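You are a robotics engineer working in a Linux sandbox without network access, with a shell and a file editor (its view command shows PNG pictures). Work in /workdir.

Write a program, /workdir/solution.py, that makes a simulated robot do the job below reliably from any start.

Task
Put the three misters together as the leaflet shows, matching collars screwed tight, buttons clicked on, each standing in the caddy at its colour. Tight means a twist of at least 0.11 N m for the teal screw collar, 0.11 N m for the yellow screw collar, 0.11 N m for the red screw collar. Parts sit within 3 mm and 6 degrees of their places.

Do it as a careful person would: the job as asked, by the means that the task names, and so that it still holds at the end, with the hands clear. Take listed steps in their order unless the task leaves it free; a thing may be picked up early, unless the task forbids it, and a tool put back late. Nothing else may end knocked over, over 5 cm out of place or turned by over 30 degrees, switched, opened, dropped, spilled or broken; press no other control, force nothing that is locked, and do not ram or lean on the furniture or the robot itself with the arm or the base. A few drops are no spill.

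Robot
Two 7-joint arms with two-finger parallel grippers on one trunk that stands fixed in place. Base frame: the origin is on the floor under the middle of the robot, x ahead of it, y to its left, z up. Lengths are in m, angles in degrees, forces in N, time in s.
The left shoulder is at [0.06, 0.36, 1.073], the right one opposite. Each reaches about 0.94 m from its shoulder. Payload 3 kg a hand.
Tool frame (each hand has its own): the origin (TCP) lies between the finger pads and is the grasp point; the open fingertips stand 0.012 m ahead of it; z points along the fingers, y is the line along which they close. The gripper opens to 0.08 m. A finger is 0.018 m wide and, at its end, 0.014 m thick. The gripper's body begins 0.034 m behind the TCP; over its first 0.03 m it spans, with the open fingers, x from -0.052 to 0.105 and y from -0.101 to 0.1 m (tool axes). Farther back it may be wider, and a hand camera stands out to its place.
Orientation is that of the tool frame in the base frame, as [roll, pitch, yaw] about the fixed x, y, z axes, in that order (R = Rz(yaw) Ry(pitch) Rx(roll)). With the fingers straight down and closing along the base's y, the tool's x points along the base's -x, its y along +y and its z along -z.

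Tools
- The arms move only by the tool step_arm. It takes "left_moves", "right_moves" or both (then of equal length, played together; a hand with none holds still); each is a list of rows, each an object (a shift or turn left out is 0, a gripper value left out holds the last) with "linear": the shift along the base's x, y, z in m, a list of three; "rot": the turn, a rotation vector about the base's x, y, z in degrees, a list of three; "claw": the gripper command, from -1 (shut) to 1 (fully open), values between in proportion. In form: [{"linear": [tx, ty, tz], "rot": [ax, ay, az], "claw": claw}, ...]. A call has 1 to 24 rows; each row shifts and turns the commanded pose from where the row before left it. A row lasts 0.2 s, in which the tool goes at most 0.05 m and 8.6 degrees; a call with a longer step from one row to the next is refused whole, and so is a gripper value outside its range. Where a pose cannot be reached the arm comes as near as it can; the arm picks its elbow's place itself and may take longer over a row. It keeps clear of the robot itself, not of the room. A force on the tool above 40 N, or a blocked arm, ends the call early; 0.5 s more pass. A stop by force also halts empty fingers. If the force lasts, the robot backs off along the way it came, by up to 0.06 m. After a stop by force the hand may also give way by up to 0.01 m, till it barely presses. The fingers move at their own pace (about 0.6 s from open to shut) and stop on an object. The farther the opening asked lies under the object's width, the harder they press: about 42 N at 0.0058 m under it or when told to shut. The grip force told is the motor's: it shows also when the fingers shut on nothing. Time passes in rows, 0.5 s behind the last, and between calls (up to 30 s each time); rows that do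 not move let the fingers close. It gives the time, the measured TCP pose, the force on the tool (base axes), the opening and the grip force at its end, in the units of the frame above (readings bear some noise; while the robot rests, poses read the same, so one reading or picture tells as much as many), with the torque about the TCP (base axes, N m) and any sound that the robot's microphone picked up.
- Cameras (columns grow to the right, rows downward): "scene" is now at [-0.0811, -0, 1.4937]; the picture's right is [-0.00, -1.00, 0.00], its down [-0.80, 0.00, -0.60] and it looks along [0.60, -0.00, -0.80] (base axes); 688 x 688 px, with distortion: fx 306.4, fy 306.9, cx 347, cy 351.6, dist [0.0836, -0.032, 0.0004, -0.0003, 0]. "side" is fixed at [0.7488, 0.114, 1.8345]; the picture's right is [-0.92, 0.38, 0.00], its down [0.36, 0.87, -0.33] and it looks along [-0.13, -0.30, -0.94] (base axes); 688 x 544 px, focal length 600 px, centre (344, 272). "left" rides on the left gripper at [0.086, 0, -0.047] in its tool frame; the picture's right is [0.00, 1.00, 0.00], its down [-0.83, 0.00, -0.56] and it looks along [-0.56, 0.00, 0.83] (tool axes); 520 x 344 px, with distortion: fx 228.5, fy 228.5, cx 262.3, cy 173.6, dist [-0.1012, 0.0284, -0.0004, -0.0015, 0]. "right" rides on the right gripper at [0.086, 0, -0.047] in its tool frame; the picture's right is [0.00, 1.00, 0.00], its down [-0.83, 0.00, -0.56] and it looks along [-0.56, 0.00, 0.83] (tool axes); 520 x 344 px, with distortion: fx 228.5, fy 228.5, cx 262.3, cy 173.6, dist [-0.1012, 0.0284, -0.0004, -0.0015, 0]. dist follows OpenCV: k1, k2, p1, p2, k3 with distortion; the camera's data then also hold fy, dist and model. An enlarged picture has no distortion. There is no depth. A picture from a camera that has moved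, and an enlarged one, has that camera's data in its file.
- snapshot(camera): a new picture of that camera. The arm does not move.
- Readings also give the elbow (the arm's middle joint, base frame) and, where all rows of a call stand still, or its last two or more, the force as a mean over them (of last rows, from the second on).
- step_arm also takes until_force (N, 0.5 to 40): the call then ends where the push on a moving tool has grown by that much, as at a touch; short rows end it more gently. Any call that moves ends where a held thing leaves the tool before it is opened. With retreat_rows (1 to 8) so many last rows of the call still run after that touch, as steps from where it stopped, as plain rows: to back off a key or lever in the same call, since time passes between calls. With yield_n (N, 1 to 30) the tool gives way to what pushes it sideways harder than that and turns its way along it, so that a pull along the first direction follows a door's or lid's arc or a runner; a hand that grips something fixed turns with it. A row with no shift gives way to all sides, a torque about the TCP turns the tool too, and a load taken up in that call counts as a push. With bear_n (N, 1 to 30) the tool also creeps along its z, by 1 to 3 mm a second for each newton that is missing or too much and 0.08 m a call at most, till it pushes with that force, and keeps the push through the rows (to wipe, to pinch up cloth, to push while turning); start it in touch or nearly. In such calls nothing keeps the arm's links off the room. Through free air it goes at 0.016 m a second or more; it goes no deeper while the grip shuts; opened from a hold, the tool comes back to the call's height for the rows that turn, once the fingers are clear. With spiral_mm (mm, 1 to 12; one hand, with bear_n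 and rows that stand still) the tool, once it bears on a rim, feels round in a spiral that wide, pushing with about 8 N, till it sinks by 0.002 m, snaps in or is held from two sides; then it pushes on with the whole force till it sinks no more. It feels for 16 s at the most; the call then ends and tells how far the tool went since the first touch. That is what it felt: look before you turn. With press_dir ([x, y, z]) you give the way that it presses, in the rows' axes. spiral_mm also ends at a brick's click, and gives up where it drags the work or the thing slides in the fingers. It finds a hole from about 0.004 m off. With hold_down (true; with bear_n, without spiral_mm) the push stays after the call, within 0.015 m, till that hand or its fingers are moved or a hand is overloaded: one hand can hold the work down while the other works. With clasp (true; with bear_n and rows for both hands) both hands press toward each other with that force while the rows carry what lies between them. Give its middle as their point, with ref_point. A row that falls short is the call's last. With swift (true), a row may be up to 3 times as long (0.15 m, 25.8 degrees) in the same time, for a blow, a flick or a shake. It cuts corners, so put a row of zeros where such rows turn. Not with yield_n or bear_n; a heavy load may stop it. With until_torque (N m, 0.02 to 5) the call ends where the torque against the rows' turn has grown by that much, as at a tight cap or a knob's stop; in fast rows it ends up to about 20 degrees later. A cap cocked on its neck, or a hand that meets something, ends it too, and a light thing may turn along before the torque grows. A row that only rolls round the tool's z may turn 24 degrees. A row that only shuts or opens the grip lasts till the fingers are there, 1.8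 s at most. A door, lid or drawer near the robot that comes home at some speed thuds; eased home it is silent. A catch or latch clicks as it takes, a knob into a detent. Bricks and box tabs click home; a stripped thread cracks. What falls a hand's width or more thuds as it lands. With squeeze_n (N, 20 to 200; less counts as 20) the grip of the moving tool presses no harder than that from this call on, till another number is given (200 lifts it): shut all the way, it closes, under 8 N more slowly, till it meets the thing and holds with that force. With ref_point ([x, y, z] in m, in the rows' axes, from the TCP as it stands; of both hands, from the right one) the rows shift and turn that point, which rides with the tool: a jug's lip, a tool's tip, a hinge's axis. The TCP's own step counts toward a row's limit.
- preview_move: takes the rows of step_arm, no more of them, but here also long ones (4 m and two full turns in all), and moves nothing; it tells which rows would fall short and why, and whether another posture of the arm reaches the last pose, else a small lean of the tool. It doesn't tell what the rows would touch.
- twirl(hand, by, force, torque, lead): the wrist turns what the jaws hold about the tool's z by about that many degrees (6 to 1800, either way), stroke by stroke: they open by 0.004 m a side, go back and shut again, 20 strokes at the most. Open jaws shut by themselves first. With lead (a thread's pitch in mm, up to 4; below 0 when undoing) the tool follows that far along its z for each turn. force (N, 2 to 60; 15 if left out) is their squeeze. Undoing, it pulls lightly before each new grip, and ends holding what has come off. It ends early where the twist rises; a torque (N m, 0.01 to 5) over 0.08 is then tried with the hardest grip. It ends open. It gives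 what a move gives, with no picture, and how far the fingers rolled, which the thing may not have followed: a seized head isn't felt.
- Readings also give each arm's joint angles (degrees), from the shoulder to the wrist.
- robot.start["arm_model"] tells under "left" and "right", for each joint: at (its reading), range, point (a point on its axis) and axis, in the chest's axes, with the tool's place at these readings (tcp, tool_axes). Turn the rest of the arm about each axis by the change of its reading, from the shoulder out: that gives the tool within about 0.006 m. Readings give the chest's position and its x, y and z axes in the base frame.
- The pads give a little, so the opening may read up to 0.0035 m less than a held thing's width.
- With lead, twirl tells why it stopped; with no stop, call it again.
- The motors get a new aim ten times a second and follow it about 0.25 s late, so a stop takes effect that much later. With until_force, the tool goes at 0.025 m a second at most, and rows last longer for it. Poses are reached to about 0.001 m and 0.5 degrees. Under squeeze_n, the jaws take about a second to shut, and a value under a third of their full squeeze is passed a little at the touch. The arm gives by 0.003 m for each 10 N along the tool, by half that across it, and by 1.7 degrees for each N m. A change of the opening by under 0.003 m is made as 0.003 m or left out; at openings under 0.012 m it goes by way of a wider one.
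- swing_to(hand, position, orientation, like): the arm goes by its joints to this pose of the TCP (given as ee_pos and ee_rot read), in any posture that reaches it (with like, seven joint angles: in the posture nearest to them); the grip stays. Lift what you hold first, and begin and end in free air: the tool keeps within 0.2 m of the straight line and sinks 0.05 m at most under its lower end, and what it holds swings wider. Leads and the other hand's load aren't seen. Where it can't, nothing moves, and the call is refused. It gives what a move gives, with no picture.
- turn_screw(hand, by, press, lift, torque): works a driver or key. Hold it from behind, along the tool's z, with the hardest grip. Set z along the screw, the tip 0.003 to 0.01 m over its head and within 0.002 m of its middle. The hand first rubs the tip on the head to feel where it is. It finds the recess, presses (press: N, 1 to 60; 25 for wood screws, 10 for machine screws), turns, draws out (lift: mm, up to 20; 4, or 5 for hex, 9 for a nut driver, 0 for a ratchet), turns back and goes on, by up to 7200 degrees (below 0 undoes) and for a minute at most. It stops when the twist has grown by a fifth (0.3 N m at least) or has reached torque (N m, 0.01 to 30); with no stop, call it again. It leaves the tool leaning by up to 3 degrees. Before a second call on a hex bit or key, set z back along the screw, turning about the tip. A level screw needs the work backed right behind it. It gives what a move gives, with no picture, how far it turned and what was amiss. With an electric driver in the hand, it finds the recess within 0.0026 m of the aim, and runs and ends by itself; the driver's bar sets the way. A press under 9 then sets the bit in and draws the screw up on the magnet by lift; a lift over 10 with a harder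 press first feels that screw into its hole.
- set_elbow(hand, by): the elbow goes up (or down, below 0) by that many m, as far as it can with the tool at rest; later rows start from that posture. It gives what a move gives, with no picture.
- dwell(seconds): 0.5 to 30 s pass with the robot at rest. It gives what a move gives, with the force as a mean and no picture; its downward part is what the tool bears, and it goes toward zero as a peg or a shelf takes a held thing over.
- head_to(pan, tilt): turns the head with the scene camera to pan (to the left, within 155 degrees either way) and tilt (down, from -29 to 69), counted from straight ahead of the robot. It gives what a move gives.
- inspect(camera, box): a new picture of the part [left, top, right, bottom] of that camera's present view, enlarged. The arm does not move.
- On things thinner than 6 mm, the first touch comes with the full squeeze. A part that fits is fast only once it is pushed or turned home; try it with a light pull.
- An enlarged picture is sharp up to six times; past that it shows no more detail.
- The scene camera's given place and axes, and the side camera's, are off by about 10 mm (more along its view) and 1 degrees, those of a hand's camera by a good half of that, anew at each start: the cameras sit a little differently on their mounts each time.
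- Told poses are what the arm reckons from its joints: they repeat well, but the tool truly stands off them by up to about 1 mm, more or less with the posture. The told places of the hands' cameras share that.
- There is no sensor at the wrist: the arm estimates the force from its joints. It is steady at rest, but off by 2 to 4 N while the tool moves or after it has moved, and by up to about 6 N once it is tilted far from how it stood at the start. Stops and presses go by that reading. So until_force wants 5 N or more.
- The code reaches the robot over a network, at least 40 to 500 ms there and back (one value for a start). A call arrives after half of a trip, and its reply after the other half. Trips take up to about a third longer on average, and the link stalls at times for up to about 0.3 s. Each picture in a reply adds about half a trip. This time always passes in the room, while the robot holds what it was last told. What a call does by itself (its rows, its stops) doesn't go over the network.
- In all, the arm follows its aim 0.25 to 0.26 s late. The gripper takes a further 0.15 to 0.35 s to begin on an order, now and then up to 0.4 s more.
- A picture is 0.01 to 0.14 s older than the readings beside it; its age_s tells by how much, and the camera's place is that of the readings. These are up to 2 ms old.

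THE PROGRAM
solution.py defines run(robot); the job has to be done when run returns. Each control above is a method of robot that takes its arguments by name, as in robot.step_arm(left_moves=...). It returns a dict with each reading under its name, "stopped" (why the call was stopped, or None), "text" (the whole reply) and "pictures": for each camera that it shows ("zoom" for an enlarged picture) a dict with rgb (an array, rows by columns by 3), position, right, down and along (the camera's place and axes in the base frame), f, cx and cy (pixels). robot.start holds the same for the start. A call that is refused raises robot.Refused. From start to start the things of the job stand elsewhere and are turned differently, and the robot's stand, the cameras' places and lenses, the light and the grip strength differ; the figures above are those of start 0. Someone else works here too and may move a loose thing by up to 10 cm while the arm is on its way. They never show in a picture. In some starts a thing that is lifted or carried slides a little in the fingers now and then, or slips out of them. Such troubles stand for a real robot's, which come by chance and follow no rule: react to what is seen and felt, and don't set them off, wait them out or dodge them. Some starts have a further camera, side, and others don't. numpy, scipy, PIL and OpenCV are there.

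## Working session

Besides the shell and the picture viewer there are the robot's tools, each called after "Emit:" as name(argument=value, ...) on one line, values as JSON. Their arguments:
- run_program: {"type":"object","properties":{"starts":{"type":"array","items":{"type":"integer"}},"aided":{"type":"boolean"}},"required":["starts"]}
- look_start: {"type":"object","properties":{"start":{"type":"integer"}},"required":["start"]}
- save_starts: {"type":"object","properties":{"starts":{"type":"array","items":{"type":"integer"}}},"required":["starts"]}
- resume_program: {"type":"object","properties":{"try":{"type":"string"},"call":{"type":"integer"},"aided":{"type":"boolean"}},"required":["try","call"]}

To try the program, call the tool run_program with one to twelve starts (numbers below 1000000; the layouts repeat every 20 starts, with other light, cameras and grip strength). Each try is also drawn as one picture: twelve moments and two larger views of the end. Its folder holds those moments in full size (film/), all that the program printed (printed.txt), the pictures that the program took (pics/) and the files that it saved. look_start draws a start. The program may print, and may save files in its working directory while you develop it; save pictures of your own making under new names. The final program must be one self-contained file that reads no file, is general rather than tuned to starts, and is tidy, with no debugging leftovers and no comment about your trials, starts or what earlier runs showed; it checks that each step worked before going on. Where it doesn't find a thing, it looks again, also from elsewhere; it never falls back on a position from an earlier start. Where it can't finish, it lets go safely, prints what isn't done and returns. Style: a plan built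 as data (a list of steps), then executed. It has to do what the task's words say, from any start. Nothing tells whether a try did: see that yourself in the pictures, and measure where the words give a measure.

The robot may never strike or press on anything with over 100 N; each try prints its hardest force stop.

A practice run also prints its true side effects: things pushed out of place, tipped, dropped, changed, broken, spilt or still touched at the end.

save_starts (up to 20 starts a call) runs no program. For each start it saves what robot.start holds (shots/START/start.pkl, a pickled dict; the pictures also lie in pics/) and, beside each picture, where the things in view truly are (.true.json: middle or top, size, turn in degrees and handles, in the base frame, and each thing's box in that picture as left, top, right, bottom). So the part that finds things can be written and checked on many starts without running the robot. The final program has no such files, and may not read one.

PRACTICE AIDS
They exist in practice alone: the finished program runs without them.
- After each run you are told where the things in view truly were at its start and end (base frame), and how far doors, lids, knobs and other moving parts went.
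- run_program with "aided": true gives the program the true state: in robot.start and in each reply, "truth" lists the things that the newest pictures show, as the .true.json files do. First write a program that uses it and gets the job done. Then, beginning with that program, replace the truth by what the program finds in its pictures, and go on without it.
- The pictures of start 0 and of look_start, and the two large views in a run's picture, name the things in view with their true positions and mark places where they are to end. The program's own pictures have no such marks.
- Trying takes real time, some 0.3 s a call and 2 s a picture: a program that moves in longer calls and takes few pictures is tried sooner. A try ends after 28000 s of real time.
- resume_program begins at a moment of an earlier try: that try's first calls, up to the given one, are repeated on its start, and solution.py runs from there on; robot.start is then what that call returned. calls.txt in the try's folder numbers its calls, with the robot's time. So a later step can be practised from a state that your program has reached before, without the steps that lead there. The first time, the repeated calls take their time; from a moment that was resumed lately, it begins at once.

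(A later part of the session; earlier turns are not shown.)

```bash
cd /workdir; ls; ls src tmp; wc -l src/*.py; diff -r tmp/src_038 src
```

```text
pics
runs
shots
solution.py
src
start0
tmp
src:
a_base.py
b_view.py
c_fit.py
d_find.py
e_room.py
e_search.py
f_arm.py
g_bench.py
h_job.py
i_job.py
j_plan.py

tmp:
a.png
b.png
bench0.pkl
bench1.pkl
bench10.pkl
bench11.pkl
bench12.pkl
bench13.pkl
bench14.pkl
bench15.pkl
bench16.pkl
bench17.pkl
bench18.pkl
bench19.pkl
bench2.pkl
bench3.pkl
bench4.pkl
bench5.pkl
bench6.pkl
bench7.pkl
bench8.pkl
bench9.pkl
brief.sh
build.sh
c1.py
cal.py
calib.pkl
clean_035.py
clean_038.py
dbg.py
dim.py
dr.py
e1.py
e2.py
e3.py
e3a.txt
e3b.txt
e4.py
e5.py
e6.py
e7.py
ed.py
exp_drop.py
exp_fall.py
fing.png
fit40.pkl
fit45.pkl
fk.py
fk2.py
fk3.py
g3.py
g4.py
h1.py
h2.py
h3.py
h4.py
hand.png
head.py
holds.pkl
hunt40.pkl
hunt45.pkl
lay.png
lay.py
m1.py
m1.txt
m2.py
m2.txt
m2_a.txt
m2_b.txt
m2_c.txt
m2a.txt
m2b.txt
m3.py
m4.py
m4a.txt
m4b.txt
mock.py
mock2.py
mock_0.txt
mock_10.txt
mock_15.txt
mock_5.txt
mock_after.txt
mock_before.txt
mont.py
off.py
off2.py
p1.py
p2.py
p3.py
p4.py
p5.py
p6.py
p7.py
pail.py
plot.py
prof.py
scene0.png
scene1.png
scene2.png
scene3.png
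scene4.png
showlog.py
sl.py
sol_026.py
src_020
src_026
src_030
src_034
src_037
src_038
t1.py
t10.py
t11.py
t12.py
t2.py
t3.py
t3b.py
t4.py
t5.py
t6.py
t7.py
t8.py
t9.py
te.py
x0.npy
   136 src/a_base.py
   127 src/b_view.py
   213 src/c_fit.py
   182 src/d_find.py
   131 src/e_room.py
    86 src/e_search.py
   176 src/f_arm.py
   382 src/g_bench.py
   443 src/h_job.py
   364 src/i_job.py
    58 src/j_plan.py
  2298 total
diff -r tmp/src_038/g_bench.py src/g_bench.py
27c27
<         """This kind as it is when taken at other places along it, straight across or askew, with that skew."""
---
>         """This kind as it is when taken elsewhere along it, straight across or askew: (kind, skew, cost)."""
29c29,33
<         for z in np.linspace(heights[0] + 0.008, heights[-1] - 0.008, int(self.whole.length / 0.028) + 1):
---
>         count = int(self.whole.length / 0.028) + 1
>         places = [(z, 1) for z in np.linspace(heights[0] + 0.008, heights[-1] - 0.008, count)]
>         if count > 1:
>             places += [(z, 12) for z in (heights[0] - 0.002, heights[-1] + 0.003)]
>         for (z, cost), skew in itertools.product(places, SKEWS):
31,35c35,38
<             for skew in SKEWS:
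<                 c, s, _ = np.abs(level(skew))
<                 width = np.clip((stout + 0.018 * s) / (c + 1e-9), 0.008, np.hypot(stout, self.whole.length))
<                 if width < 0.06:
<                     yield replace(self, width=width, tips=z - 0.009), skew
---
>             c, s, _ = np.abs(level(skew))
>             width = np.clip((stout + 0.018 * s) / (c + 1e-9), 0.008, np.hypot(stout, self.whole.length))
>             if width < 0.06:
>                 yield replace(self, width=width, tips=z - 0.009), skew, cost + 50 * abs(z - 0.009 - self.tips)
224a228,235
> 
>     def pull_for(self, part):
>         """The shift along its axis that brings a lying part out from under the stand or the easel."""
>         spine = part.foot + part.kind.whole.slices()[:, 1:] * part.axis
>         lifted = np.vstack([spine + z * UP for z in (0.03, 0.06, 0.09)])
>         pulls = np.outer(sorted(np.arange(-20, 21) * 5 * MM, key=abs), level(bearing(part.axis)))
>         pull = pulls[np.argmax(least_gap(pulls[:, None] + lifted, 0.0, self.fixtures()) > 0)]
>         return (pull + 0.01 * unit(pull)) * (part.lean > 45)
diff -r tmp/src_038/h_job.py src/h_job.py
328c328,330
<         for kind, skew in [(usual, 0), *usual.other_grips()]:
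---
>         leaving += 3 * (usual is PUMPS) * (ALL_TILTS[:, None] > 30)     # the camera would not see the tube's end
>         pull, skip = bench.pull_for(part), [part, *bench.around(part.foot)]
>         for kind, skew, unusual in [(usual, 0, 0), *usual.other_grips()]:
333,334c335,337
<             taking = self.awkwardness(arm, kind, poses, 0.08, [part, *bench.around(part.foot)]) + extra
<             taking += (kind is not usual) * (1 + 50 * abs(kind.tips - usual.tips))
---
>             taking = self.awkwardness(arm, kind, poses, 0.08, skip) + extra + unusual
>             if pull.any():
>                 taking += self.awkwardness(arm, kind, [pose.shifted(pull + 0.02 * UP) for pose in poses], 0.08, skip)
379c382,385
<         arm.move(arm.pose.shifted(max(part.kind.rise, LOOK_RISE) * (part.axis if part.lean < 45 else UP)), 0.015)
---
>         pull = self.bench.pull_for(part)
>         rise = max(part.kind.rise, LOOK_RISE) * (part.axis if part.lean < 45 else UP)
>         for shift in (0.02 * UP, pull, rise) if pull.any() else (rise,):
>             arm.move(arm.pose.shifted(shift), 0.015)
```

```bash
cd /workdir; cat src/a_base.py src/g_bench.py
```

```text
"""Assemble three misters in their caddy: bottles, pumps, screw collars, buttons.

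The two hand cameras survey the table and are calibrated on the caddy. The job is a
list of steps. Each step looks at its part and at the place where it goes, chooses an
arm and a way to hold the hand that clears everything else, and checks the result by
sight, by the height of the touch, by the twist or by the click.
"""
import copy
import itertools
from contextlib import contextmanager, suppress
from dataclasses import dataclass, field, replace

import cv2
import numpy as np
from scipy import ndimage
from scipy.optimize import least_squares
from scipy.spatial.transform import Rotation

MM = 0.001
UP = np.array([0.0, 0.0, 1.0])
COLOURS = ("teal", "yellow", "red")

# The workplace and the kit, in metres.
TABLE = 0.800
AREA = ((0.22, 1.06), (-0.50, 0.42))
PAIL_AREA = ((0.40, 1.00), (0.05, 0.65))
CADDY_SIZE = (0.1954, 0.0756, 0.032)
CADDY_FLOOR = TABLE + 0.008
HOLE_RADIUS, HOLE_PITCH, HOLE_BACK, DAB_FRONT = 0.021, 0.065, 0.008, 0.032
STAND_SIZE = (0.152, 0.064, 0.100)
STAND_TOP_WIDTH, PUMP_PITCH = 0.044, 0.045
PAIL_RADIUS, PAIL_HEIGHT = 0.085, 0.125
LEAFLET_SIZE = (0.420, 0.195, 0.265)
LEAFLET_LEAN, LEAFLET_BORDER, LEAFLET_VOTES = 0.575, 0.014, 25

# The robot, in metres and radians.
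UPPER_ARM, LOWER_ARM, ELBOW_SET, WRIST_OFFSET, HAND_LENGTH = 0.327, 0.393, 0.21, 0.088, 0.207
FULL_STRETCH = 0.714        # from shoulder to wrist
REST_POSTURE = [0, -43, 0, 135, 0, 87, 0]
FOREARM = np.array([        # balls: back from the wrist, towards the robot's middle, radius
    (0.0, 0.0, 0.065), (0.0, 0.085, 0.06), (0.09, 0.085, 0.045), (0.18, 0.045, 0.06), (0.27, 0.0, 0.07)])

# How the work is done.
ATTEMPTS = 4
GOOD_FIT = 0.55             # share of a model's outline that has to lie on edges
SURE_FIT = 0.68             # with this share there is no need to look further
FAIR_FIT = 0.45             # the same for a part of a mister, which others partly hide
LOOK_RISE = 0.045           # the hand looks from this far above a grip
AMPLE = 0.035               # more room than this is no better
AWKWARD = 6.0               # a grip that costs more is avoided
LAYING_DOWN = 30.0          # the cost of laying a fallen part down elsewhere before standing it up
TILTS = (0, -7, 7, -14, 14, -20, 20)
STEEP_TILTS = (*TILTS, 25, -30, -40, -45, -50)
ALL_TILTS = np.arange(-55.0, 61.0, 5.0)
SKEWS = (0, -20, 20, -40, 40, -65, 65, 90)
THREAD_TURN = 820           # degrees; the bottle turns along once its collar is down
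SCREW_PRESS = 14            # N
TIGHT = 0.18                # N m: the 0.11 asked, and a margin for the noise of the readings

# Where each hand takes its pictures of the table: TCP, heading, tilt.
SURVEY = {
    "right": ((0.48, -0.40, 1.15, 20, 0), (0.52, -0.46, 1.15, 25, 0), (0.54, -0.34, 1.16, 15, 0),
              (0.62, -0.28, 1.15, 60, -10), (0.66, -0.12, 1.14, 110, -15), (0.62, -0.02, 1.13, 0, -10),
              (0.60, 0.00, 1.13, -60, -10), (0.50, -0.06, 1.15, 0, -30)),
    "left": ((0.50, 0.22, 1.14, -30, -10), (0.60, 0.14, 1.13, -110, -10), (0.65, 0.07, 1.13, -50, -15),
             (0.56, 0.08, 1.13, 55, -10), (0.54, 0.06, 1.15, -10, -32)),
}


class Trouble(Exception):
    """A step did not go as it should."""


def unit(v):
    return v / np.maximum(np.linalg.norm(v, axis=-1, keepdims=True), 1e-12)


def turn(vector):
    """The rotation matrix of a rotation vector in degrees."""
    return Rotation.from_rotvec(np.array(vector, float), degrees=True).as_matrix()


def turn_between(start, end):
    return Rotation.from_matrix(end @ start.T).as_rotvec(degrees=True)


def wrap(angle):
    return (angle + 180.0) % 360.0 - 180.0


def bearing(v):
    return np.degrees(np.arctan2(v[1], v[0]))


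def level(angle):
    """The level unit vector with this bearing."""
    return np.array([np.cos(np.radians(angle)), np.sin(np.radians(angle)), 0.0])


def at_height(point, z):
    return np.array([point[0], point[1], z])


def apart(a, b):
    """The level distance between two points."""
    return float(np.hypot(a[0] - b[0], a[1] - b[1]))


def attitude(heading, tilt=0.0):
    """Tool axes with the camera looking along heading and the fingers tilted that way from down."""
    return turn([0, 0, heading]) @ turn([0, -tilt, 0]) @ np.diag([-1.0, 1.0, -1.0])


@dataclass(frozen=True)
class Pose:
    """A pose of the tool whose fingers close along a level line. The heading is not wrapped."""
    tcp: np.ndarray
    heading: float
    tilt: float = 0.0

    @property
    def axes(self):
        return attitude(self.heading, self.tilt)

    def shifted(self, shift):
        return Pose(self.tcp + shift, self.heading, self.tilt)

    def above(self, z):
        return Pose(at_height(self.tcp, max(z, self.tcp[2])), self.heading, self.tilt)

    def towards(self, goal, stride, swing):
        """The poses on the straight way to goal, in steps of at most stride and swing."""
        turns = np.array([goal.heading - self.heading, goal.tilt - self.tilt])
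        count = int(max(np.linalg.norm(goal.tcp - self.tcp) / stride, np.linalg.norm(turns) / swing)) + 1
        return [Pose(self.tcp + k * (goal.tcp - self.tcp), *((self.heading, self.tilt) + k * turns))
                for k in np.arange(1, count + 1) / count]


# ---------------------------------------------------------------------------- what is on the table

@dataclass(frozen=True)
class Kind:
    """A kind of part. Over, near and seat are heights of its foot on the way to its place."""
    name: str
    shape: Shape        # as it shows where it waits
    whole: Shape        # as it shows in the hand
    width: float        # where it is gripped
    tips: float         # the height of the fingertips over its foot
    rise: float         # the lift that takes it clear of where it waits
    over: float         # clear above its place
    near: float         # just before it can touch
    seat: float         # where it comes to rest
    play: float         # a touch further than this from the seat is something else

    @property
    def opening(self):
        return self.width + 0.011

    def grip(self, foot, heading, tilt):
        return Pose(foot + (self.tips + finger_drop(tilt)) * UP, heading, tilt)

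    def other_grips(self):
        """This kind as it is when taken elsewhere along it, straight across or askew: (kind, skew, cost)."""
        radii, heights = np.array(self.whole.profile).T * MM
        count = int(self.whole.length / 0.028) + 1
        places = [(z, 1) for z in np.linspace(heights[0] + 0.008, heights[-1] - 0.008, count)]
        if count > 1:
            places += [(z, 12) for z in (heights[0] - 0.002, heights[-1] + 0.003)]
        for (z, cost), skew in itertools.product(places, SKEWS):
            stout = 2 * np.interp(z + np.arange(-16, 18) * MM, heights, radii).max()
            c, s, _ = np.abs(level(skew))
            width = np.clip((stout + 0.018 * s) / (c + 1e-9), 0.008, np.hypot(stout, self.whole.length))
            if width < 0.06:
                yield replace(self, width=width, tips=z - 0.009), skew, cost + 50 * abs(z - 0.009 - self.tips)


def finger_drop(tilt):
    """How far the fingertips reach below the TCP."""
    return 0.0123 * np.cos(np.radians(tilt)) + 0.0088 * abs(np.sin(np.radians(tilt)))


BOTTLES = Kind("bottle", BOTTLE, BOTTLE, 0.022, 0.0867, 0.03, TABLE + 0.052, TABLE + 0.038, CADDY_FLOOR, 0.007)
PUMPS = Kind("pump", PUMP, WHOLE_PUMP, 0.012, 0.0037, 0.105, TABLE + 0.214, TABLE + 0.142, TABLE + 0.107, 0.007)
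COLLARS = Kind("collar", COLLAR, COLLAR, 0.029, 0.003, 0.03, TABLE + 0.150, TABLE + 0.121, TABLE + 0.100, 0.0035)
BUTTONS = Kind("button", BUTTON, BUTTON, 0.016, 0.003, 0.03, TABLE + 0.152, TABLE + 0.137, TABLE + 0.124, 0.0035)

# The body of a mister is its bottle with all that has been put onto it so far.
BARE, PUMPED, SCREWED, FINISHED = BODIES = [
    replace(BOTTLES, name="body", shape=whole.shoulders, whole=whole, width=width, tips=tips, rise=0.044)
    for whole, width, tips in ((BOTTLE, BOTTLES.width, BOTTLES.tips),
                               (BOTTLE.topped(0.099, PUMP), BOTTLES.width, BOTTLES.tips),
                               (MISTER, COLLARS.width, 0.090),
                               (MISTER.topped(0.115, BUTTON), COLLARS.width, 0.090))]
COLLAR_HOME = TABLE + 0.095


@dataclass(eq=False)
class Part:
    """One part of the mister of this colour. Its foot is None while it is not known.

    A part that is astray may have fallen.
    """
    kind: Kind
    colour: str
    foot: np.ndarray = None
    axis: np.ndarray = field(default_factory=UP.copy)
    fitted: bool = False
    astray: bool = False
    last_seen: np.ndarray = None

    @property
    def surface(self):
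        return {"pump": "white", "button": "dark"}.get(self.kind.name, self.colour)

    @property
    def width(self):
        """What the fingers should find; a fallen part may be taken anywhere."""
        return None if self.astray else self.kind.width

    @property
    def lean(self):
        return np.degrees(np.arccos(np.clip(self.axis[2], -1, 1)))

    @property
    def points(self):
        axes = turn(self.lean * level(bearing(self.axis) + 90))
        return self.foot + self.kind.whole.rings().reshape(-1, 3) @ axes.T

    @property
    def blocks(self):
        if self.lean:
            spots = [(self.foot + z * self.axis, r) for r, z in self.kind.whole.slices()]
            return [Block(spot, spot[2] + r, r) for spot, r in spots]
        profile = self.kind.shape.profile
        return [Block(self.foot, self.foot[2] + max(z for r, z in profile if r >= radius) * MM, radius * MM)
                for radius in {r for r, _ in profile}]

    def lose(self, place):
        self.foot, self.axis, self.fitted, self.astray, self.last_seen = None, UP, False, True, place

    def __str__(self):
        return f"the {self.colour} mister's {self.kind.name}"


@dataclass
class Hold:
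    """How a hand holds a part: the foot's offset from the TCP at the tilt that keeps it upright."""
    part: Part
    offset: np.ndarray
    tilt: float

    @property
    def kind(self):
        return self.part.kind

    def pose(self, foot, heading):
        return Pose(foot - turn([0, 0, heading]) @ self.offset, heading, self.tilt)

    def over(self, place, heading, tilt):
        """The pose that brings the part's lowest point to the height of this place, and its middle above it."""
        load = self.points @ attitude(heading, tilt).T
        return Pose(place - at_height((load.max(0) + load.min(0)) / 2, load[:, 2].min()), heading, tilt)

    @property
    def point(self):
        """The foot in the tool frame."""
        return attitude(0, self.tilt).T @ self.offset

    @property
    def points(self):
        """Points all over the part, in the tool frame."""
        return (self.offset + self.kind.whole.rings().reshape(-1, 3)) @ attitude(0, self.tilt)

    def refit(self, view):
        """Measure in a picture how the part sits in the fingers, in which it may have slid."""
        def pose(x):
            axes = view.axes @ (turn([x[4], 0, 0]) @ attitude(0, x[3])).T
            return view.tcp + axes @ x[:3], axes

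        best = (-1.0, None, 0.0)
        for slide in np.array([(0, 0, 0), (0, 0, -4), (0, 0, -8)]) * MM:
            x, share = align([view], lambda v, x: self.kind.whole.outline(v, *pose(x)), pose,
                             (*self.offset + slide, self.tilt, 0), (1.4 * MM, 0.4 * MM, 2 * MM, 2.0, 0.4), 0.004)
            merit = share - 0.12 * slide.any()
            if merit > best[0]:
                best = (merit, x, share)
            if share > 0.9:
                break
        _, x, share = best
        if share > FAIR_FIT:
            self.offset, self.tilt = attitude(0, x[3]) @ view.axes.T @ (pose(x)[0] - view.tcp), x[3]
        return share


class Bench:
    """Where everything was last seen."""

    def __init__(self):
        self.caddy = self.stand = self.leaflet = self.pail = None
        self.parts = {(kind, colour): Part(kind, colour)
                      for kind in (BOTTLES, PUMPS, COLLARS, BUTTONS) for colour in COLOURS}
        self.bare, self.elbow_room = np.zeros((0, 3)), np.zeros(0)
        self.kept_clear = []

    def part(self, kind, colour):
        return self.parts[BOTTLES if kind in BODIES else kind, colour]

    @property
    def known(self):
        return [part for part in self.parts.values() if part.foot is not None]

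    def loose(self, *kinds):
        return [part for part in self.known if part.kind in kinds and not (part.fitted or part.astray)]

    def mister(self, colour):
        return [part for part in self.known if part.fitted and part.colour == colour]

    def around(self, point):
        """The parts that are fitted on the upright through this point."""
        return [part for part in self.known if part.fitted and apart(part.foot, point) < 0.012]

    def join(self, colour, kind):
        """From now on, what is fitted to that mister counts as one body of this kind."""
        body = self.part(BOTTLES, colour)
        body.kind = kind
        for part in self.mister(colour):
            if part is not body:
                part.foot = None

    def displaced(self):
        """The bodies that have been taken out of the caddy."""
        return [part for part in self.parts.values() if part.kind in BODIES and not part.fitted]

    def movable(self, also_fitted):
        """What could be moved out of the way."""
        bodies = [part for part in self.known if part.kind in BODIES and self.mister(part.colour) == [part]]
        return self.loose(BOTTLES, COLLARS, BUTTONS, *BODIES) + (bodies if also_fitted else [])

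    def axis(self, colour):
        """A point on the axis of that mister."""
        bottle = self.part(BOTTLES, colour)
        return bottle.foot if bottle in self.mister(colour) else self.caddy.hole(colour)

    def slot(self, colour):
        """Where that mister's pump hangs in the stand."""
        middle, heading = self.stand
        return at_height(middle + (COLOURS.index(colour) - 1) * PUMP_PITCH * level(heading), TABLE + STAND_SIZE[2])

    def fixtures(self):
        blocks = leaflet_blocks(*self.leaflet) if self.leaflet else []
        if self.pail:
            blocks.append(self.pail)
        if self.caddy:
            blocks.append(Block(self.caddy.middle - HOLE_BACK * level(self.caddy.heading + 90),
                                TABLE + CADDY_SIZE[2], 0.0, np.array(CADDY_SIZE[:2]) / 2, self.caddy.heading))
        if self.stand:
            middle, heading = self.stand
            blocks += [Block(middle, TABLE + height, 0.002, (STAND_SIZE[0] / 2, width / 2), heading)
                       for width, height in ((STAND_SIZE[1], 0.012), (STAND_TOP_WIDTH, STAND_SIZE[2]))]
        return blocks

    def blocks(self, skip=()):
        return self.fixtures() + [block for part in self.known if part not in skip for block in part.blocks]

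    def pull_for(self, part):
        """The shift along its axis that brings a lying part out from under the stand or the easel."""
        spine = part.foot + part.kind.whole.slices()[:, 1:] * part.axis
        lifted = np.vstack([spine + z * UP for z in (0.03, 0.06, 0.09)])
        pulls = np.outer(sorted(np.arange(-20, 21) * 5 * MM, key=abs), level(bearing(part.axis)))
        pull = pulls[np.argmax(least_gap(pulls[:, None] + lifted, 0.0, self.fixtures()) > 0)]
        return (pull + 0.01 * unit(pull)) * (part.lean > 45)

    def filled(self):
        """Where the bottles and the pumps will be in the end."""
        return {part: at_height(self.caddy.hole(part.colour), part.kind.seat)
                for part in self.loose(BOTTLES, PUMPS, *BODIES)}

    @contextmanager
    def supposing(self, feet):
        """For planning ahead: these parts count as being at these places, or as gone."""
        real = {part: part.foot for part in feet}
        for part, foot in feet.items():
            part.foot = foot
        try:
            yield
        finally:
            for part, foot in real.items():
                part.foot = foot

    @staticmethod
    def hide(view, parts):
        for part in parts:
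            view.cover(part.points)

    def hide_in_front(self, view, point, skip):
        """Mark the parts that stand between the camera and this point."""
        self.hide(view, [part for part in self.known if part not in skip and apart(part.foot, point) > 0.015
                         and apart(part.foot, view.eye) < apart(point, view.eye)])

    def find_caddy(self, views):
        """Find the caddy with a camera that is not calibrated yet, so that its pictures differ a little."""
        views[0].camera.correction = np.zeros(6)
        guesses = [Chart(some).caddies()[0] for some in (views, *([view] for view in views[-4:]))]
        self.caddy, _ = calibrate(views, guesses, 0.018)
        self.caddy.heading, self.caddy.colours = Chart(views).dabs(self.caddy.middle, self.caddy.heading)

    def follow_caddy(self, views):
        """See whether the caddy has been moved."""
        fits = [align(views, Caddy.outline, Caddy.pose, guess.numbers, (0.01, 0.01, 5), 0.008)
                for guess in (self.caddy, *Chart(views).caddies())]
        numbers, share = max(fits, key=lambda fit: fit[1])
        if share < FAIR_FIT:
            raise Trouble("the caddy is not to be seen")
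        if apart(numbers, self.caddy.middle) > 3 * MM or abs(wrap(numbers[2] - self.caddy.heading)) > 2:
            self.move_caddy(numbers)

    def move_caddy(self, numbers):
        holes = {colour: self.caddy.hole(colour) for colour in COLOURS}
        self.caddy.place(numbers)
        for colour in COLOURS:
            for part in self.mister(colour):
                part.foot = part.foot + self.caddy.hole(colour) - holes[colour]

    def find_stand(self, chart):
        score, middle, heading = chart.stand()
        if score < 0.25:
            raise Trouble("the drying stand is not to be seen")
        if self.stand:
            heading = self.stand[1] + wrap(2 * (heading - self.stand[1])) / 2
        self.stand = middle, heading
        for pump in self.waiting(PUMPS):
            pump.foot = self.slot(pump.colour)

    def find_tall_things(self, views):
        chart, self.leaflet = Chart(views), None
        self.find_stand(chart)
        self.find_loose(chart, BOTTLES)
        cloud = feature_cloud(views)
        unknown = np.min([block.beside(cloud) for block in self.blocks()], 0) > 0.012
        self.leaflet = find_leaflet(cloud[unknown], self.caddy.middle)

    def waiting(self, *kinds):
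        """The parts of these kinds that should be standing about, whether seen or not."""
        return [part for part in self.parts.values() if part.kind in kinds and not (part.fitted or part.astray)]

    def find_loose(self, chart, kind):
        """Give each waiting part of this kind the likeliest place that is not taken."""
        for part in self.waiting(kind):
            part.foot = None
        for part in self.waiting(kind):
            score = chart.likeness(kind.name, part.colour)
            score -= np.maximum(np.linalg.norm(chart.grid[..., :2] - self.caddy.middle[:2], axis=2) - 0.36, 0) * 3
            for block in self.blocks():
                score[block.beside(chart.grid) < 0.6 * kind.shape.radius] = -1
            if part.last_seen is not None:
                score[Block(part.last_seen, 0).beside(chart.grid) < 0.012] *= 1.6
            best, place = chart.peaks(score, 1)[0]
            if best > 0.2:
                part.foot = part.last_seen = place

    def read(self, views):
        """Bring everything up to date from the pictures of a survey."""
        self.follow_caddy(views)
        score, middle = Chart(views, PAIL_AREA).pail()
        if score > 0.45:
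            self.pail = Block(middle, TABLE + PAIL_HEIGHT + 0.005, PAIL_RADIUS + 0.008)
        chart = Chart(views)
        self.find_stand(chart)
        for part in self.waiting(COLLARS, BUTTONS):
            part.foot = None
        self.find_loose(chart, BOTTLES)
        views = [view.copy() for view in views]
        for view in views:
            self.hide(view, [part for part in self.known if part.kind in (BOTTLES, *BODIES)])
        chart = Chart(views)
        self.find_loose(chart, COLLARS)
        self.find_loose(chart, BUTTONS)
        self.find_bare(chart)

    def guesses(self, views, part, chance):
        """Where a part that is astray may be, the likeliest first: (middle, axes) pairs."""
        views, shape = [view.copy() for view in views], part.kind.whole
        for view in views:
            self.hide(view, self.known)
        near = self.caddy.middle if part.last_seen is None else part.last_seen
        found = hunt(views, shape, part.surface, near, chance)[:4]
        homes = [self.slot(part.colour)] * (part.kind is PUMPS) + [at_height(self.axis(part.colour), part.kind.seat)]
        found += [(0.4, foot + shape.middle, np.eye(3)) for foot in homes]
        return [guess[1:] for guess in sorted(found, key=lambda guess: -guess[0])]

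    def find_bare(self, chart):
        """The bare places on the table, and how far each is from tall things that are not the job's."""
        strange = chart.ring(chart.layer("pale", 0.08), 0, 0.015) < 0.12
        for block in self.blocks():
            strange &= block.beside(chart.grid) > 0.03
        distance = cv2.distanceTransform((~strange).astype(np.uint8), cv2.DIST_L2, 5) * chart.CELL
        bare = chart.ring(chart.layer("pale", 0.0), 0, 0.04)[::6, ::6] > 0.85
        self.bare, self.elbow_room = chart.grid[::6, ::6][bare] + TABLE * UP, distance[::6, ::6][bare]

    def free_spots(self, arm, part):
        """A few bare places on the table, well away from other things and easy to reach, the best first."""
        if len(self.bare) == 0:
            raise Trouble("no bare place on the table is known")
        with self.supposing(self.filled()):
            later = self.blocks([part])
        room = np.min([block.beside(self.bare) - 0.4 * min(block.top - TABLE, 0.1)
                       for block in self.blocks([part]) + later + self.kept_clear], 0)
        far = np.max([np.linalg.norm(self.bare - at_height(self.caddy.middle, TABLE), axis=1) - 0.2,
                      np.linalg.norm(self.bare - at_height(arm.shoulder, TABLE), axis=1) - 0.68], 0)
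        room = np.minimum(room, self.elbow_room - 0.11)
        merit, spots = np.minimum(room, 0.05) - 0.3 * np.maximum(far, 0), []
        for spot in self.bare[np.argsort(-merit, kind="stable")[:np.sum(merit > merit.max() - 0.035)]]:
            if all(apart(spot, other) > 0.05 for other in spots):
                spots.append(spot)
        return spots[:6]

    def free_spot(self, arm, part):
        return self.free_spots(arm, part)[0]
```

```bash
cd /workdir; cat src/h_job.py
```

```text
# ---------------------------------------------------------------------------- moving about

class Hands:
    """Both arms at the bench: choosing grips, finding ways, looking, picking up and putting down."""

    def __init__(self, robot):
        self.link, self.bench = Link(robot), Bench()
        self.arms = [Arm(self.link, "right"), Arm(self.link, "left")]
        self.chance, self.variety = np.random.default_rng(0), 0.0
        self.views = []

    def other(self, arm):
        return self.arms[arm is self.arms[0]]

    def room(self, arm, tcps, axes, opening, skip):
        """The least room round the hand and the forearm in each of these poses."""
        own, slack = hand_points(opening)
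        blocks = self.bench.blocks(skip)
        return np.minimum(least_gap(tcps[:, None] + own @ axes.transpose(0, 2, 1), slack, blocks),
                          least_gap(arm.forearm(tcps, axes), FOREARM[:, 2], blocks))

    def awkwardness(self, arm, kind, poses, rise, skip):
        """How cramped, stretched and tilted the hand is in each of these grips; inf where it cannot be."""
        tcps, axes = stacked(poses)
        low, looking, high = (self.room(arm, tcps + z * UP, axes, kind.opening, skip) for z in (0, LOOK_RISE, 0.11))
        room = np.minimum(low, looking)
        stretch = np.maximum(arm.stretch(tcps, axes), arm.stretch(tcps + rise * UP, axes))
        cost = (10 * ramp(room, 8 * MM, 0.0) + 1.5 * ramp(np.minimum(looking, high), 0.03, 0.0)
                + 5 * ramp(stretch, 0.675, FULL_STRETCH) ** 2 + np.abs([pose.tilt for pose in poses]) / 20
                + self.variety * self.chance.random(len(poses)))
        return np.where((room > 1.5 * MM) & (stretch < FULL_STRETCH), cost, np.inf)

    def costs(self, arm, kind, foot, rise, tilts, skip):
        """The costs of the grips of a part at foot, by tilt and heading. The camera is to see the part."""
        headings = arm.headings(foot)
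        poses = [kind.grip(foot, heading, tilt) for tilt in tilts for heading in headings]
        tcps, axes = stacked(poses)
        middle = foot + max(kind.shape.height - 0.03, 0.004) * UP
        eyes = tcps + LOOK_RISE * UP + axes @ arm.camera.mount()[0]
        sight = middle + np.linspace(0.12, 1, 12)[:, None] * (eyes - middle)[:, None]
        hidden = ramp(least_gap(sight, 0.0, self.bench.blocks(skip)), 0.016, 0.0)
        cost = self.awkwardness(arm, kind, poses, rise, skip) + 3 * hidden
        return cost.reshape(len(tilts), -1) + np.abs(np.linspace(-0.5, 0.5, len(headings)))

    def seat_costs(self, arm, kind, colour, tilts):
        """The costs of putting a part into its mister. A collar also wants room to turn."""
        foot = at_height(self.bench.axis(colour), COLLAR_HOME if kind is COLLARS else kind.seat)
        skip = self.bench.mister(colour) + [self.bench.part(kind, colour)]
        cost = self.costs(arm, kind, foot, kind.over - foot[2], tilts, skip)
        return cost + 4 * (1 - free_turn(cost) / 300) if kind is COLLARS else cost

    def choose(self, part, tilts, onward):
        """The best arm and grip for a part, given the costs onward(arm) of putting it down."""
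        best = (np.inf, None, None)
        for arm in self.arms:
            rise = max(LOOK_RISE, part.kind.rise)
            cost = self.costs(arm, part.kind, part.foot, rise, tilts, [part, *self.bench.around(part.foot)])
            cost = cost + onward(arm).min(1, keepdims=True) + 0.5 * (apart(arm.tcp, arm.rest.tcp) < 0.02)
            i, j = np.unravel_index(cost.argmin(), cost.shape)
            if cost[i, j] < best[0]:
                best = (cost[i, j], arm, part.kind.grip(part.foot, arm.headings(part.foot)[j], tilts[i]))
        return best

    def travel(self, arm, goal):
        """Go to goal: up, across at the lowest height that clears everything, and down."""
        arm.raise_elbow()
        start = arm.pose
        if apart(start.tcp, goal.tcp) < 0.01 and np.linalg.norm(turn_between(start.axes, goal.axes)) < 5:
            return arm.move(goal)
        ends = [self.way_out(arm, end) for end in (start, goal)]
        vias = [[]]
        for middle in np.outer((0.5, 0.4), at_height(start.tcp + goal.tcp, 0.0)):
            limits = np.sort(arm.headings(middle))[[0, -1]]
            vias.append([Pose(middle, np.clip(end.heading, *limits), end.tilt) for end in ends])
        most, best = 0.004, None
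        for z, via in itertools.product(np.arange(min(start.tcp[2], goal.tcp[2]), 1.24, 0.015), vias):
            corners = [start, ends[0], *(pose.above(z) for pose in (ends[0], *via, ends[1])), ends[1], goal]
            room = self.room_along(arm, corners)
            if room > most + 1 * MM:
                most, best = room, corners
            if room > 0.018:
                break
        if best is None:
            raise Trouble(f"the {arm.side} arm has no clear way to {np.round(goal.tcp, 3)}")
        for pose in best[1:]:
            arm.move(pose, 0.025 if arm.hold else 0.04)

    def way_out(self, arm, end):
        """This pose, or one beside it, from which the hand is free to rise."""
        most, best = -np.inf, end
        for size, way in [(0, 0), *itertools.product((0.03, 0.06, 0.09), range(0, 360, 45))]:
            pose = end.shifted(size * level(way))
            room = self.room_along(arm, [end, pose, pose.above(TABLE + 0.22)])
            if room > most + 2 * MM:
                most, best = room, pose
            if room > 0.018:
                break
        return best

    def room_along(self, arm, corners):
        """The least room for hand and load on this way. Near its ends less is asked for."""
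        tcps, axes = stacked([pose for a, b in itertools.pairwise(corners) for pose in a.towards(b, 0.015, 8)])
        to_end = np.minimum(*(np.linalg.norm(tcps - end.tcp, axis=1) for end in (corners[0], corners[-1])))
        if arm.stretch(tcps, axes)[to_end > 1 * MM].max(initial=0) > FULL_STRETCH + 3 * MM:
            return -np.inf
        skip = [arm.hold.part] if arm.hold else []
        room = self.room(arm, tcps, axes, arm.opening, skip)
        if arm.hold:
            load = tcps[:, None] + arm.hold.points[::4] @ axes.transpose(0, 2, 1)
            room = np.minimum(room, least_gap(load, 6 * MM, self.bench.blocks(skip)))
        return (room + 0.016 * ramp(to_end, 0.06, 0.0)).min()

    def park(self, arm):
        self.travel(arm, arm.rest)
        with suppress(Trouble):
            arm.straighten()

    # ---- looking

    def sweep(self, arm, points=None):
        """Pictures from all round, of the work area or of these points, a little different each time."""
        self.park(self.other(arm))
        arm.open(0.08)
        views = []
        for *tcp, heading, tilt in SURVEY[arm.side]:
            heading += 4 * self.variety * self.chance.uniform(-1, 1)
            with suppress(Trouble):
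                self.travel(arm, Pose(np.array(tcp), heading, tilt))
                views.append(arm.look(points, 0.03))
        if len(views) < 3:
            raise Trouble(f"the {arm.side} hand cannot get to look at the table")
        return views

    def calibrate(self, arm, views):
        """Correct this arm's camera on the caddy, first from afar and then from near."""
        bench = self.bench
        arm.camera.white = measure_white(views)
        first = not self.other(arm).camera
        if first:
            bench.find_caddy(views)
            bench.find_tall_things(views)
        else:
            calibrate(views, [bench.caddy], 0.018)
        span = at_height(bench.caddy.middle - arm.shoulder, 0.0)
        tcp = at_height(arm.shoulder + unit(span) * min(np.linalg.norm(span), 0.74), TABLE + 0.165)
        near = []
        for roll in (60, -40, -140):
            pose = Pose(tcp, bearing(span) + arm.sign * roll)
            if self.room(arm, *stacked([pose]), arm.opening, ())[0] > 0.01:
                self.travel(arm, pose)
                near.append(arm.look(bench.caddy.points))
        if calibrate(views + near, [bench.caddy], 0.003)[1] < GOOD_FIT:
            raise Trouble(f"the {arm.side} camera's pictures do not agree on the caddy")
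        arm.camera.calibrated = True
        if first:
            bench.find_tall_things(views)

    def survey(self):
        views = []
        for arm in self.arms:
            own = self.sweep(arm)
            if not arm.camera.calibrated:
                self.calibrate(arm, own)
            views += own
        self.bench.read(views)
        self.views = views

    def view_of(self, arm, points, skip, margin=0.01):
        view = arm.look(points, margin)
        self.bench.hide_in_front(view, points.reshape(-1, 3).mean(0), skip)
        if arm.hold:
            view.cover(arm.tcp + arm.hold.points @ arm.axes.T)
        return view

    def sight(self, arm, part):
        """Measure where a part is, from near."""
        shape = part.kind.shape
        view = self.view_of(arm, part.foot + shape.rings(), [part])
        foot, share = fit_upright(view, shape, part.foot, 0.009)
        painted = part.kind is PUMPS or paint_share(view, shape, foot, np.eye(3), part.surface) > 0.25
        if share < (FAIR_FIT if part.fitted else GOOD_FIT) or not painted:
            part.lose(part.foot)
            raise Trouble(f"{part} is not where it was seen")
        part.foot = part.last_seen = at_height(foot, part.foot[2])

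    def examine(self, part):
        """Search the last survey for a part that is astray, and measure from several sides how it lies."""
        part.lose(part.last_seen)
        shape, best = part.kind.whole, (GOOD_FIT, None, UP)
        for middle, axes in self.bench.guesses(self.views, part, self.chance):
            arm = min(self.arms, key=lambda arm: apart(np.mean(SURVEY[arm.side], 0), middle))
            views = self.sweep(arm, middle + 0.6 * shape.length * np.vstack([np.eye(3), -np.eye(3)]))
            fit = fit_fallen(views, shape, part.surface, middle, axes, self.bench.blocks())
            best = max(best, fit, key=lambda fit: fit[0])
            if best[0] > SURE_FIT:
                break
        _, part.foot, part.axis = best
        if part.foot is None:
            raise Trouble(f"{part} is not to be seen")
        part.last_seen = part.foot

    # ---- picking up and putting down

    def pick(self, arm, part, grip):
        if arm is None:
            raise Trouble(f"no hand has room to take {part}")
        self.park(self.other(arm))
        kind = part.kind
        arm.open(kind.opening)
        self.travel(arm, grip.shifted(LOOK_RISE * UP))
        self.sight(arm, part)
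        self.close_on(arm, part, kind.grip(part.foot, grip.heading, grip.tilt))
        part.fitted = False
        self.lift(arm, part.foot[2] + kind.rise)

    def close_on(self, arm, part, grip, lean=0.0):
        """Sink onto a part and grip it. It leans by so many degrees along the hand's heading."""
        if self.room(arm, *stacked([grip]), arm.opening, [part, *self.bench.around(part.foot)])[0] < 0.5 * MM:
            raise Trouble(f"there is no room to grip {part}")
        arm.settle(grip.above(arm.tcp[2]))
        if arm.touch(grip.tcp[2]) and arm.tcp[2] > grip.tcp[2] + (5 if part.astray else 2.5) * MM:
            raise Trouble(f"the hand met something over {part}")
        arm.settle(Pose(at_height(grip.tcp, arm.tcp[2]), grip.heading, grip.tilt))
        arm.shut(part.width)
        tilt = wrap(arm.pose.tilt + lean)
        arm.hold = Hold(part, attitude(0, tilt) @ arm.axes.T @ (part.foot - arm.tcp) * (1, 0, 1), tilt)

    @staticmethod
    def foot_in(arm):
        return arm.tcp + arm.axes @ arm.hold.point

    def lift(self, arm, height):
        """Raise what is held till its foot is at this height."""
        arm.move(arm.pose.shifted((height - self.foot_in(arm)[2]) * UP), 0.015)

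    @staticmethod
    def inspect_hold(arm):
        hold = arm.hold
        if not arm.grips(hold.part.width):
            raise Trouble(f"{hold.part} has left the hand")
        if hold.refit(arm.look(arm.tcp + hold.points @ arm.axes.T)) < 0.3:
            raise Trouble(f"{hold.part} does not sit in the fingers as it should")

    def lower(self, arm, heading, stops):
        """Lower what is held, with its foot through these places. True if it rests at the last."""
        hold = arm.hold
        deepest = max(hold.kind.play, 4 * MM)
        for foot in stops:
            last = foot is stops[-1]
            goal = hold.pose(foot, heading)
            arm.settle(Pose(at_height(goal.tcp, arm.tcp[2]), heading, hold.tilt), hold.point)
            if arm.touch(goal.tcp[2] - (deepest + 1 * MM) * last):
                break
        if not arm.grips(hold.part.width):
            raise Trouble(f"{hold.part} has left the hand")
        return -deepest < self.foot_in(arm)[2] - stops[-1][2] < hold.kind.play

    @staticmethod
    def release(arm, foot, fitted=False):
        """Let go of what is held, whose foot now rests at this place, and rise."""
        part, arm.hold = arm.hold.part, None
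        part.foot, part.fitted, part.last_seen = foot, fitted, foot
        arm.open(part.kind.opening)
        arm.move(arm.pose.shifted(LOOK_RISE * UP), 0.015)

    @staticmethod
    def best_heading(arm, foot, costs):
        headings = arm.headings(foot)
        cost = costs[0] + np.abs(headings - arm.pose.heading) / 500
        if not np.isfinite(cost.min()):
            raise Trouble(f"the {arm.side} hand has no room at {np.round(foot, 3)}")
        return headings[cost.argmin()]

    def put_down(self, arm, foot):
        """Stand what is held on a free place."""
        hold, rise = arm.hold, arm.hold.kind.rise
        costs = self.costs(arm, hold.kind, foot, rise, [hold.tilt], [hold.part, *self.bench.around(foot)])
        heading = self.best_heading(arm, foot, costs)
        self.travel(arm, hold.pose(foot + rise * UP, heading))
        self.inspect_hold(arm)
        if not self.lower(arm, heading, [foot + rise / 3 * UP, foot]):
            raise Trouble(f"{hold.part} met something on the way down")
        self.release(arm, foot)

    def set_free(self, arm):
        """Sink as far as the hand has room or till what it holds rests on something, open and rise."""
        part, pose, arm.hold = arm.hold.part, arm.pose, None
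        part.lose(arm.tcp)
        if arm.grips(None):
            depths = np.arange(0, pose.tcp[2] - TABLE, 1 * MM)
            room = self.room(arm, *stacked([pose.shifted(-depth * UP) for depth in depths]), arm.opening, ())
            arm.touch(pose.tcp[2] - depths[max(np.argmax(room < 2 * MM) - 1, 0)])
        arm.open(max(part.kind.opening, arm.opening + 0.012))
        arm.move(arm.pose.above(min(arm.tcp[2] + 0.06, TABLE + 0.2)), 0.015)

    # ---- standing up what has fallen

    @staticmethod
    def crosswise(arm, part, kind, skew):
        """Grips across the axis of a fallen part: the pose, the part's lean along its heading, a cost."""
        headings, points = arm.headings(part.foot), part.points
        ways = [(bearing(part.axis) + skew + 180 * k, part.lean * (-1) ** k, ALL_TILTS[1:]) for k in range(-3, 4)]
        if abs(part.lean - 90) > 82:
            ways = [(heading, 180.0 * (part.lean > 90), ALL_TILTS[1::2]) for heading in headings if kind is part.kind]
        shifts = np.array([0, -5, 5] if kind.whole.length < 0.03 else [0]) * MM
        for heading, lean, tilts in ways:
            for tilt in tilts - lean % 5 if headings.min() <= heading <= headings.max() else ():
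                tcp = part.foot + (kind.tips + finger_drop(min(abs(wrap(tilt + lean)), 90))) * part.axis
                if ((points - tcp) @ attitude(heading, tilt))[:, 2].min() < -0.032:
                    continue
                heights = max(TABLE + finger_drop(tilt) - tcp[2], -1.2 * MM) + np.array([1.2, 2.7, 6]) * MM
                for height, shift in itertools.product(heights, shifts):
                    if height * abs(level(lean)[1]) < finger_drop(tilt) - 1 * MM:
                        yield (Pose(tcp + height * UP + shift * level(heading), heading, tilt), lean,
                               300 * height + 800 * abs(shift) + abs(skew) / 8)

    def rescues(self, arm, part):
        """Good ways for this arm to take up a fallen part.

        At best it then goes upright onto a free place, or a pump, which cannot stand, into its
        bottle. Else it is laid down where it is easier to take.
        """
        bench, usual = self.bench, part.kind
        foot = at_height(bench.axis(part.colour), usual.seat) if usual is PUMPS else bench.free_spot(arm, part)
        leaving = self.costs(arm, usual, foot, usual.rise, ALL_TILTS, [part, *bench.around(foot)])
        leaving += 3 * (usual is PUMPS) * (ALL_TILTS[:, None] > 30)     # the camera would not see the tube's end
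        pull, skip = bench.pull_for(part), [part, *bench.around(part.foot)]
        for kind, skew, unusual in [(usual, 0, 0), *usual.other_grips()]:
            grips = list(self.crosswise(arm, part, kind, skew))
            if not grips:
                continue
            poses, leans, extra = zip(*grips)
            taking = self.awkwardness(arm, kind, poses, 0.08, skip) + extra + unusual
            if pull.any():
                taking += self.awkwardness(arm, kind, [pose.shifted(pull + 0.02 * UP) for pose in poses], 0.08, skip)
            upright = np.add([pose.tilt for pose in poses], leans)
            amiss = np.array([lying_tilt(tilt)[0] for tilt in upright])
            cost = taking + 0.1 * amiss + LAYING_DOWN * (1 + (amiss > 0.65 * (90 - usual.whole.tipping)))
            i = cost.argmin()
            yield Rescue(cost[i], arm, kind.opening, poses[i], leans[i], None)
            slant = np.abs(wrap(upright[:, None] - ALL_TILTS))
            cost = taking[:, None] + leaving.min(1) + 20 * usual.whole.length * slant
            cost[np.hypot(slant, skew) > 0.75 * usual.whole.tipping] = np.inf
            if usual is PUMPS and (kind.tips < -0.03 or not bench.mister(part.colour)):
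                continue
            i, j = np.unravel_index(cost.argmin(), cost.shape)
            end = Pose(foot, arm.headings(foot)[leaving[j].argmin()], ALL_TILTS[j])
            yield Rescue(cost[i, j], arm, kind.opening, poses[i], leans[i], end)

    def lying_pose(self, arm):
        """Where to lay down what is held, with room to take it again."""
        hold, (_, tilt, side) = arm.hold, lying_tilt(arm.hold.tilt)

        def choice(spot, heading):
            end, way = hold.over(spot + 0.015 * UP, heading, tilt), heading + 90 * (1 - side)
            top = spot + 0.025 * UP + 0.4 * hold.kind.whole.length * level(way)
            limits = np.sort(arm.headings(top))[[1, -2]]
            again = [Pose(top, way + 180 * k, 25 if k % 2 else -45) for k in range(-3, 4)
                     if limits[0] < way + 180 * k < limits[1]]
            now, *later = self.awkwardness(arm, hold.kind, [end, *again], 0.08, [hold.part])
            later = np.minimum(later, 20)
            room = self.room_along(arm, [end.shifted(0.1 * UP), end])
            return now + later.min() + 0.2 * later.mean() + 40 * ramp(room, 0.018, 0.0) ** 2, end

        return best_of(choice(spot, heading) for spot in self.bench.free_spots(arm, hold.part)
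                       for heading in arm.headings(spot))[1]

    def best_rescue(self, part):
        return min((way for arm in self.arms for way in self.rescues(arm, part)), key=lambda way: way.cost)

    def stand_up(self, part):
        way = self.best_rescue(part)
        if not np.isfinite(way.cost):
            raise Trouble(f"no hand has room to take {part} where it has fallen")
        arm, end = way.arm, way.end
        self.park(self.other(arm))
        arm.open(way.opening)
        self.travel(arm, way.grip.shifted(LOOK_RISE * UP))
        self.close_on(arm, part, way.grip, way.lean)
        pull = self.bench.pull_for(part)
        rise = max(part.kind.rise, LOOK_RISE) * (part.axis if part.lean < 45 else UP)
        for shift in (0.02 * UP, pull, rise) if pull.any() else (rise,):
            arm.move(arm.pose.shifted(shift), 0.015)
        if end is None:
            self.travel(arm, self.lying_pose(arm))
        elif part.kind is PUMPS:
            over = at_height(end.tcp, PUMPS.over)
            self.travel(arm, arm.hold.pose(over, end.heading))
            self.inspect_hold(arm)
            arm.settle(arm.hold.pose(over, end.heading), arm.hold.point)
        else:
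            self.travel(arm, arm.hold.over(end.tcp + 0.03 * UP, end.heading, end.tilt))
        self.set_free(arm)


@dataclass
class Rescue:
    """A way to take up a fallen part, which leans so much along the hand's heading.

    The end is where the part goes upright, with the hand's heading and tilt there, or None to lay it down.
    """
    cost: float
    arm: Arm
    opening: float
    grip: Pose
    lean: float
    end: Pose


def best_of(choices):
    """The choice with the least cost, which each has in its first place."""
    return min(choices, key=lambda choice: choice[0])


def stacked(poses):
    """The places and the axes of these poses as two arrays."""
    angles = [(-pose.tilt, pose.heading) for pose in poses]
    axes = Rotation.from_euler("yz", angles, degrees=True).as_matrix() * (-1, 1, -1)
    return np.array([pose.tcp for pose in poses]), axes


def lying_tilt(upright):
    """How best to lay down a part that is upright at this tilt of the hand.

    Gives the degrees by which it will not be level, the hand's tilt, and 1 if the part's top
    then points along the heading, else -1.
    """
    ways = []
    for side in (1, -1):
        wanted = wrap(upright - 90 * side)
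        tilt = min(max(wanted, -50), 30)
        ways.append((abs(wanted - tilt), tilt, side))
    return min(ways)


def free_turn(costs):
    """For each grip, the degrees that the hand can turn clockwise from it."""
    free = np.zeros(costs.shape)
    for j in range(costs.shape[1] - 2, -1, -1):
        free[:, j] = np.where(costs[:, j + 1] < AWKWARD, free[:, j + 1] + 10, 0)
    return free
```

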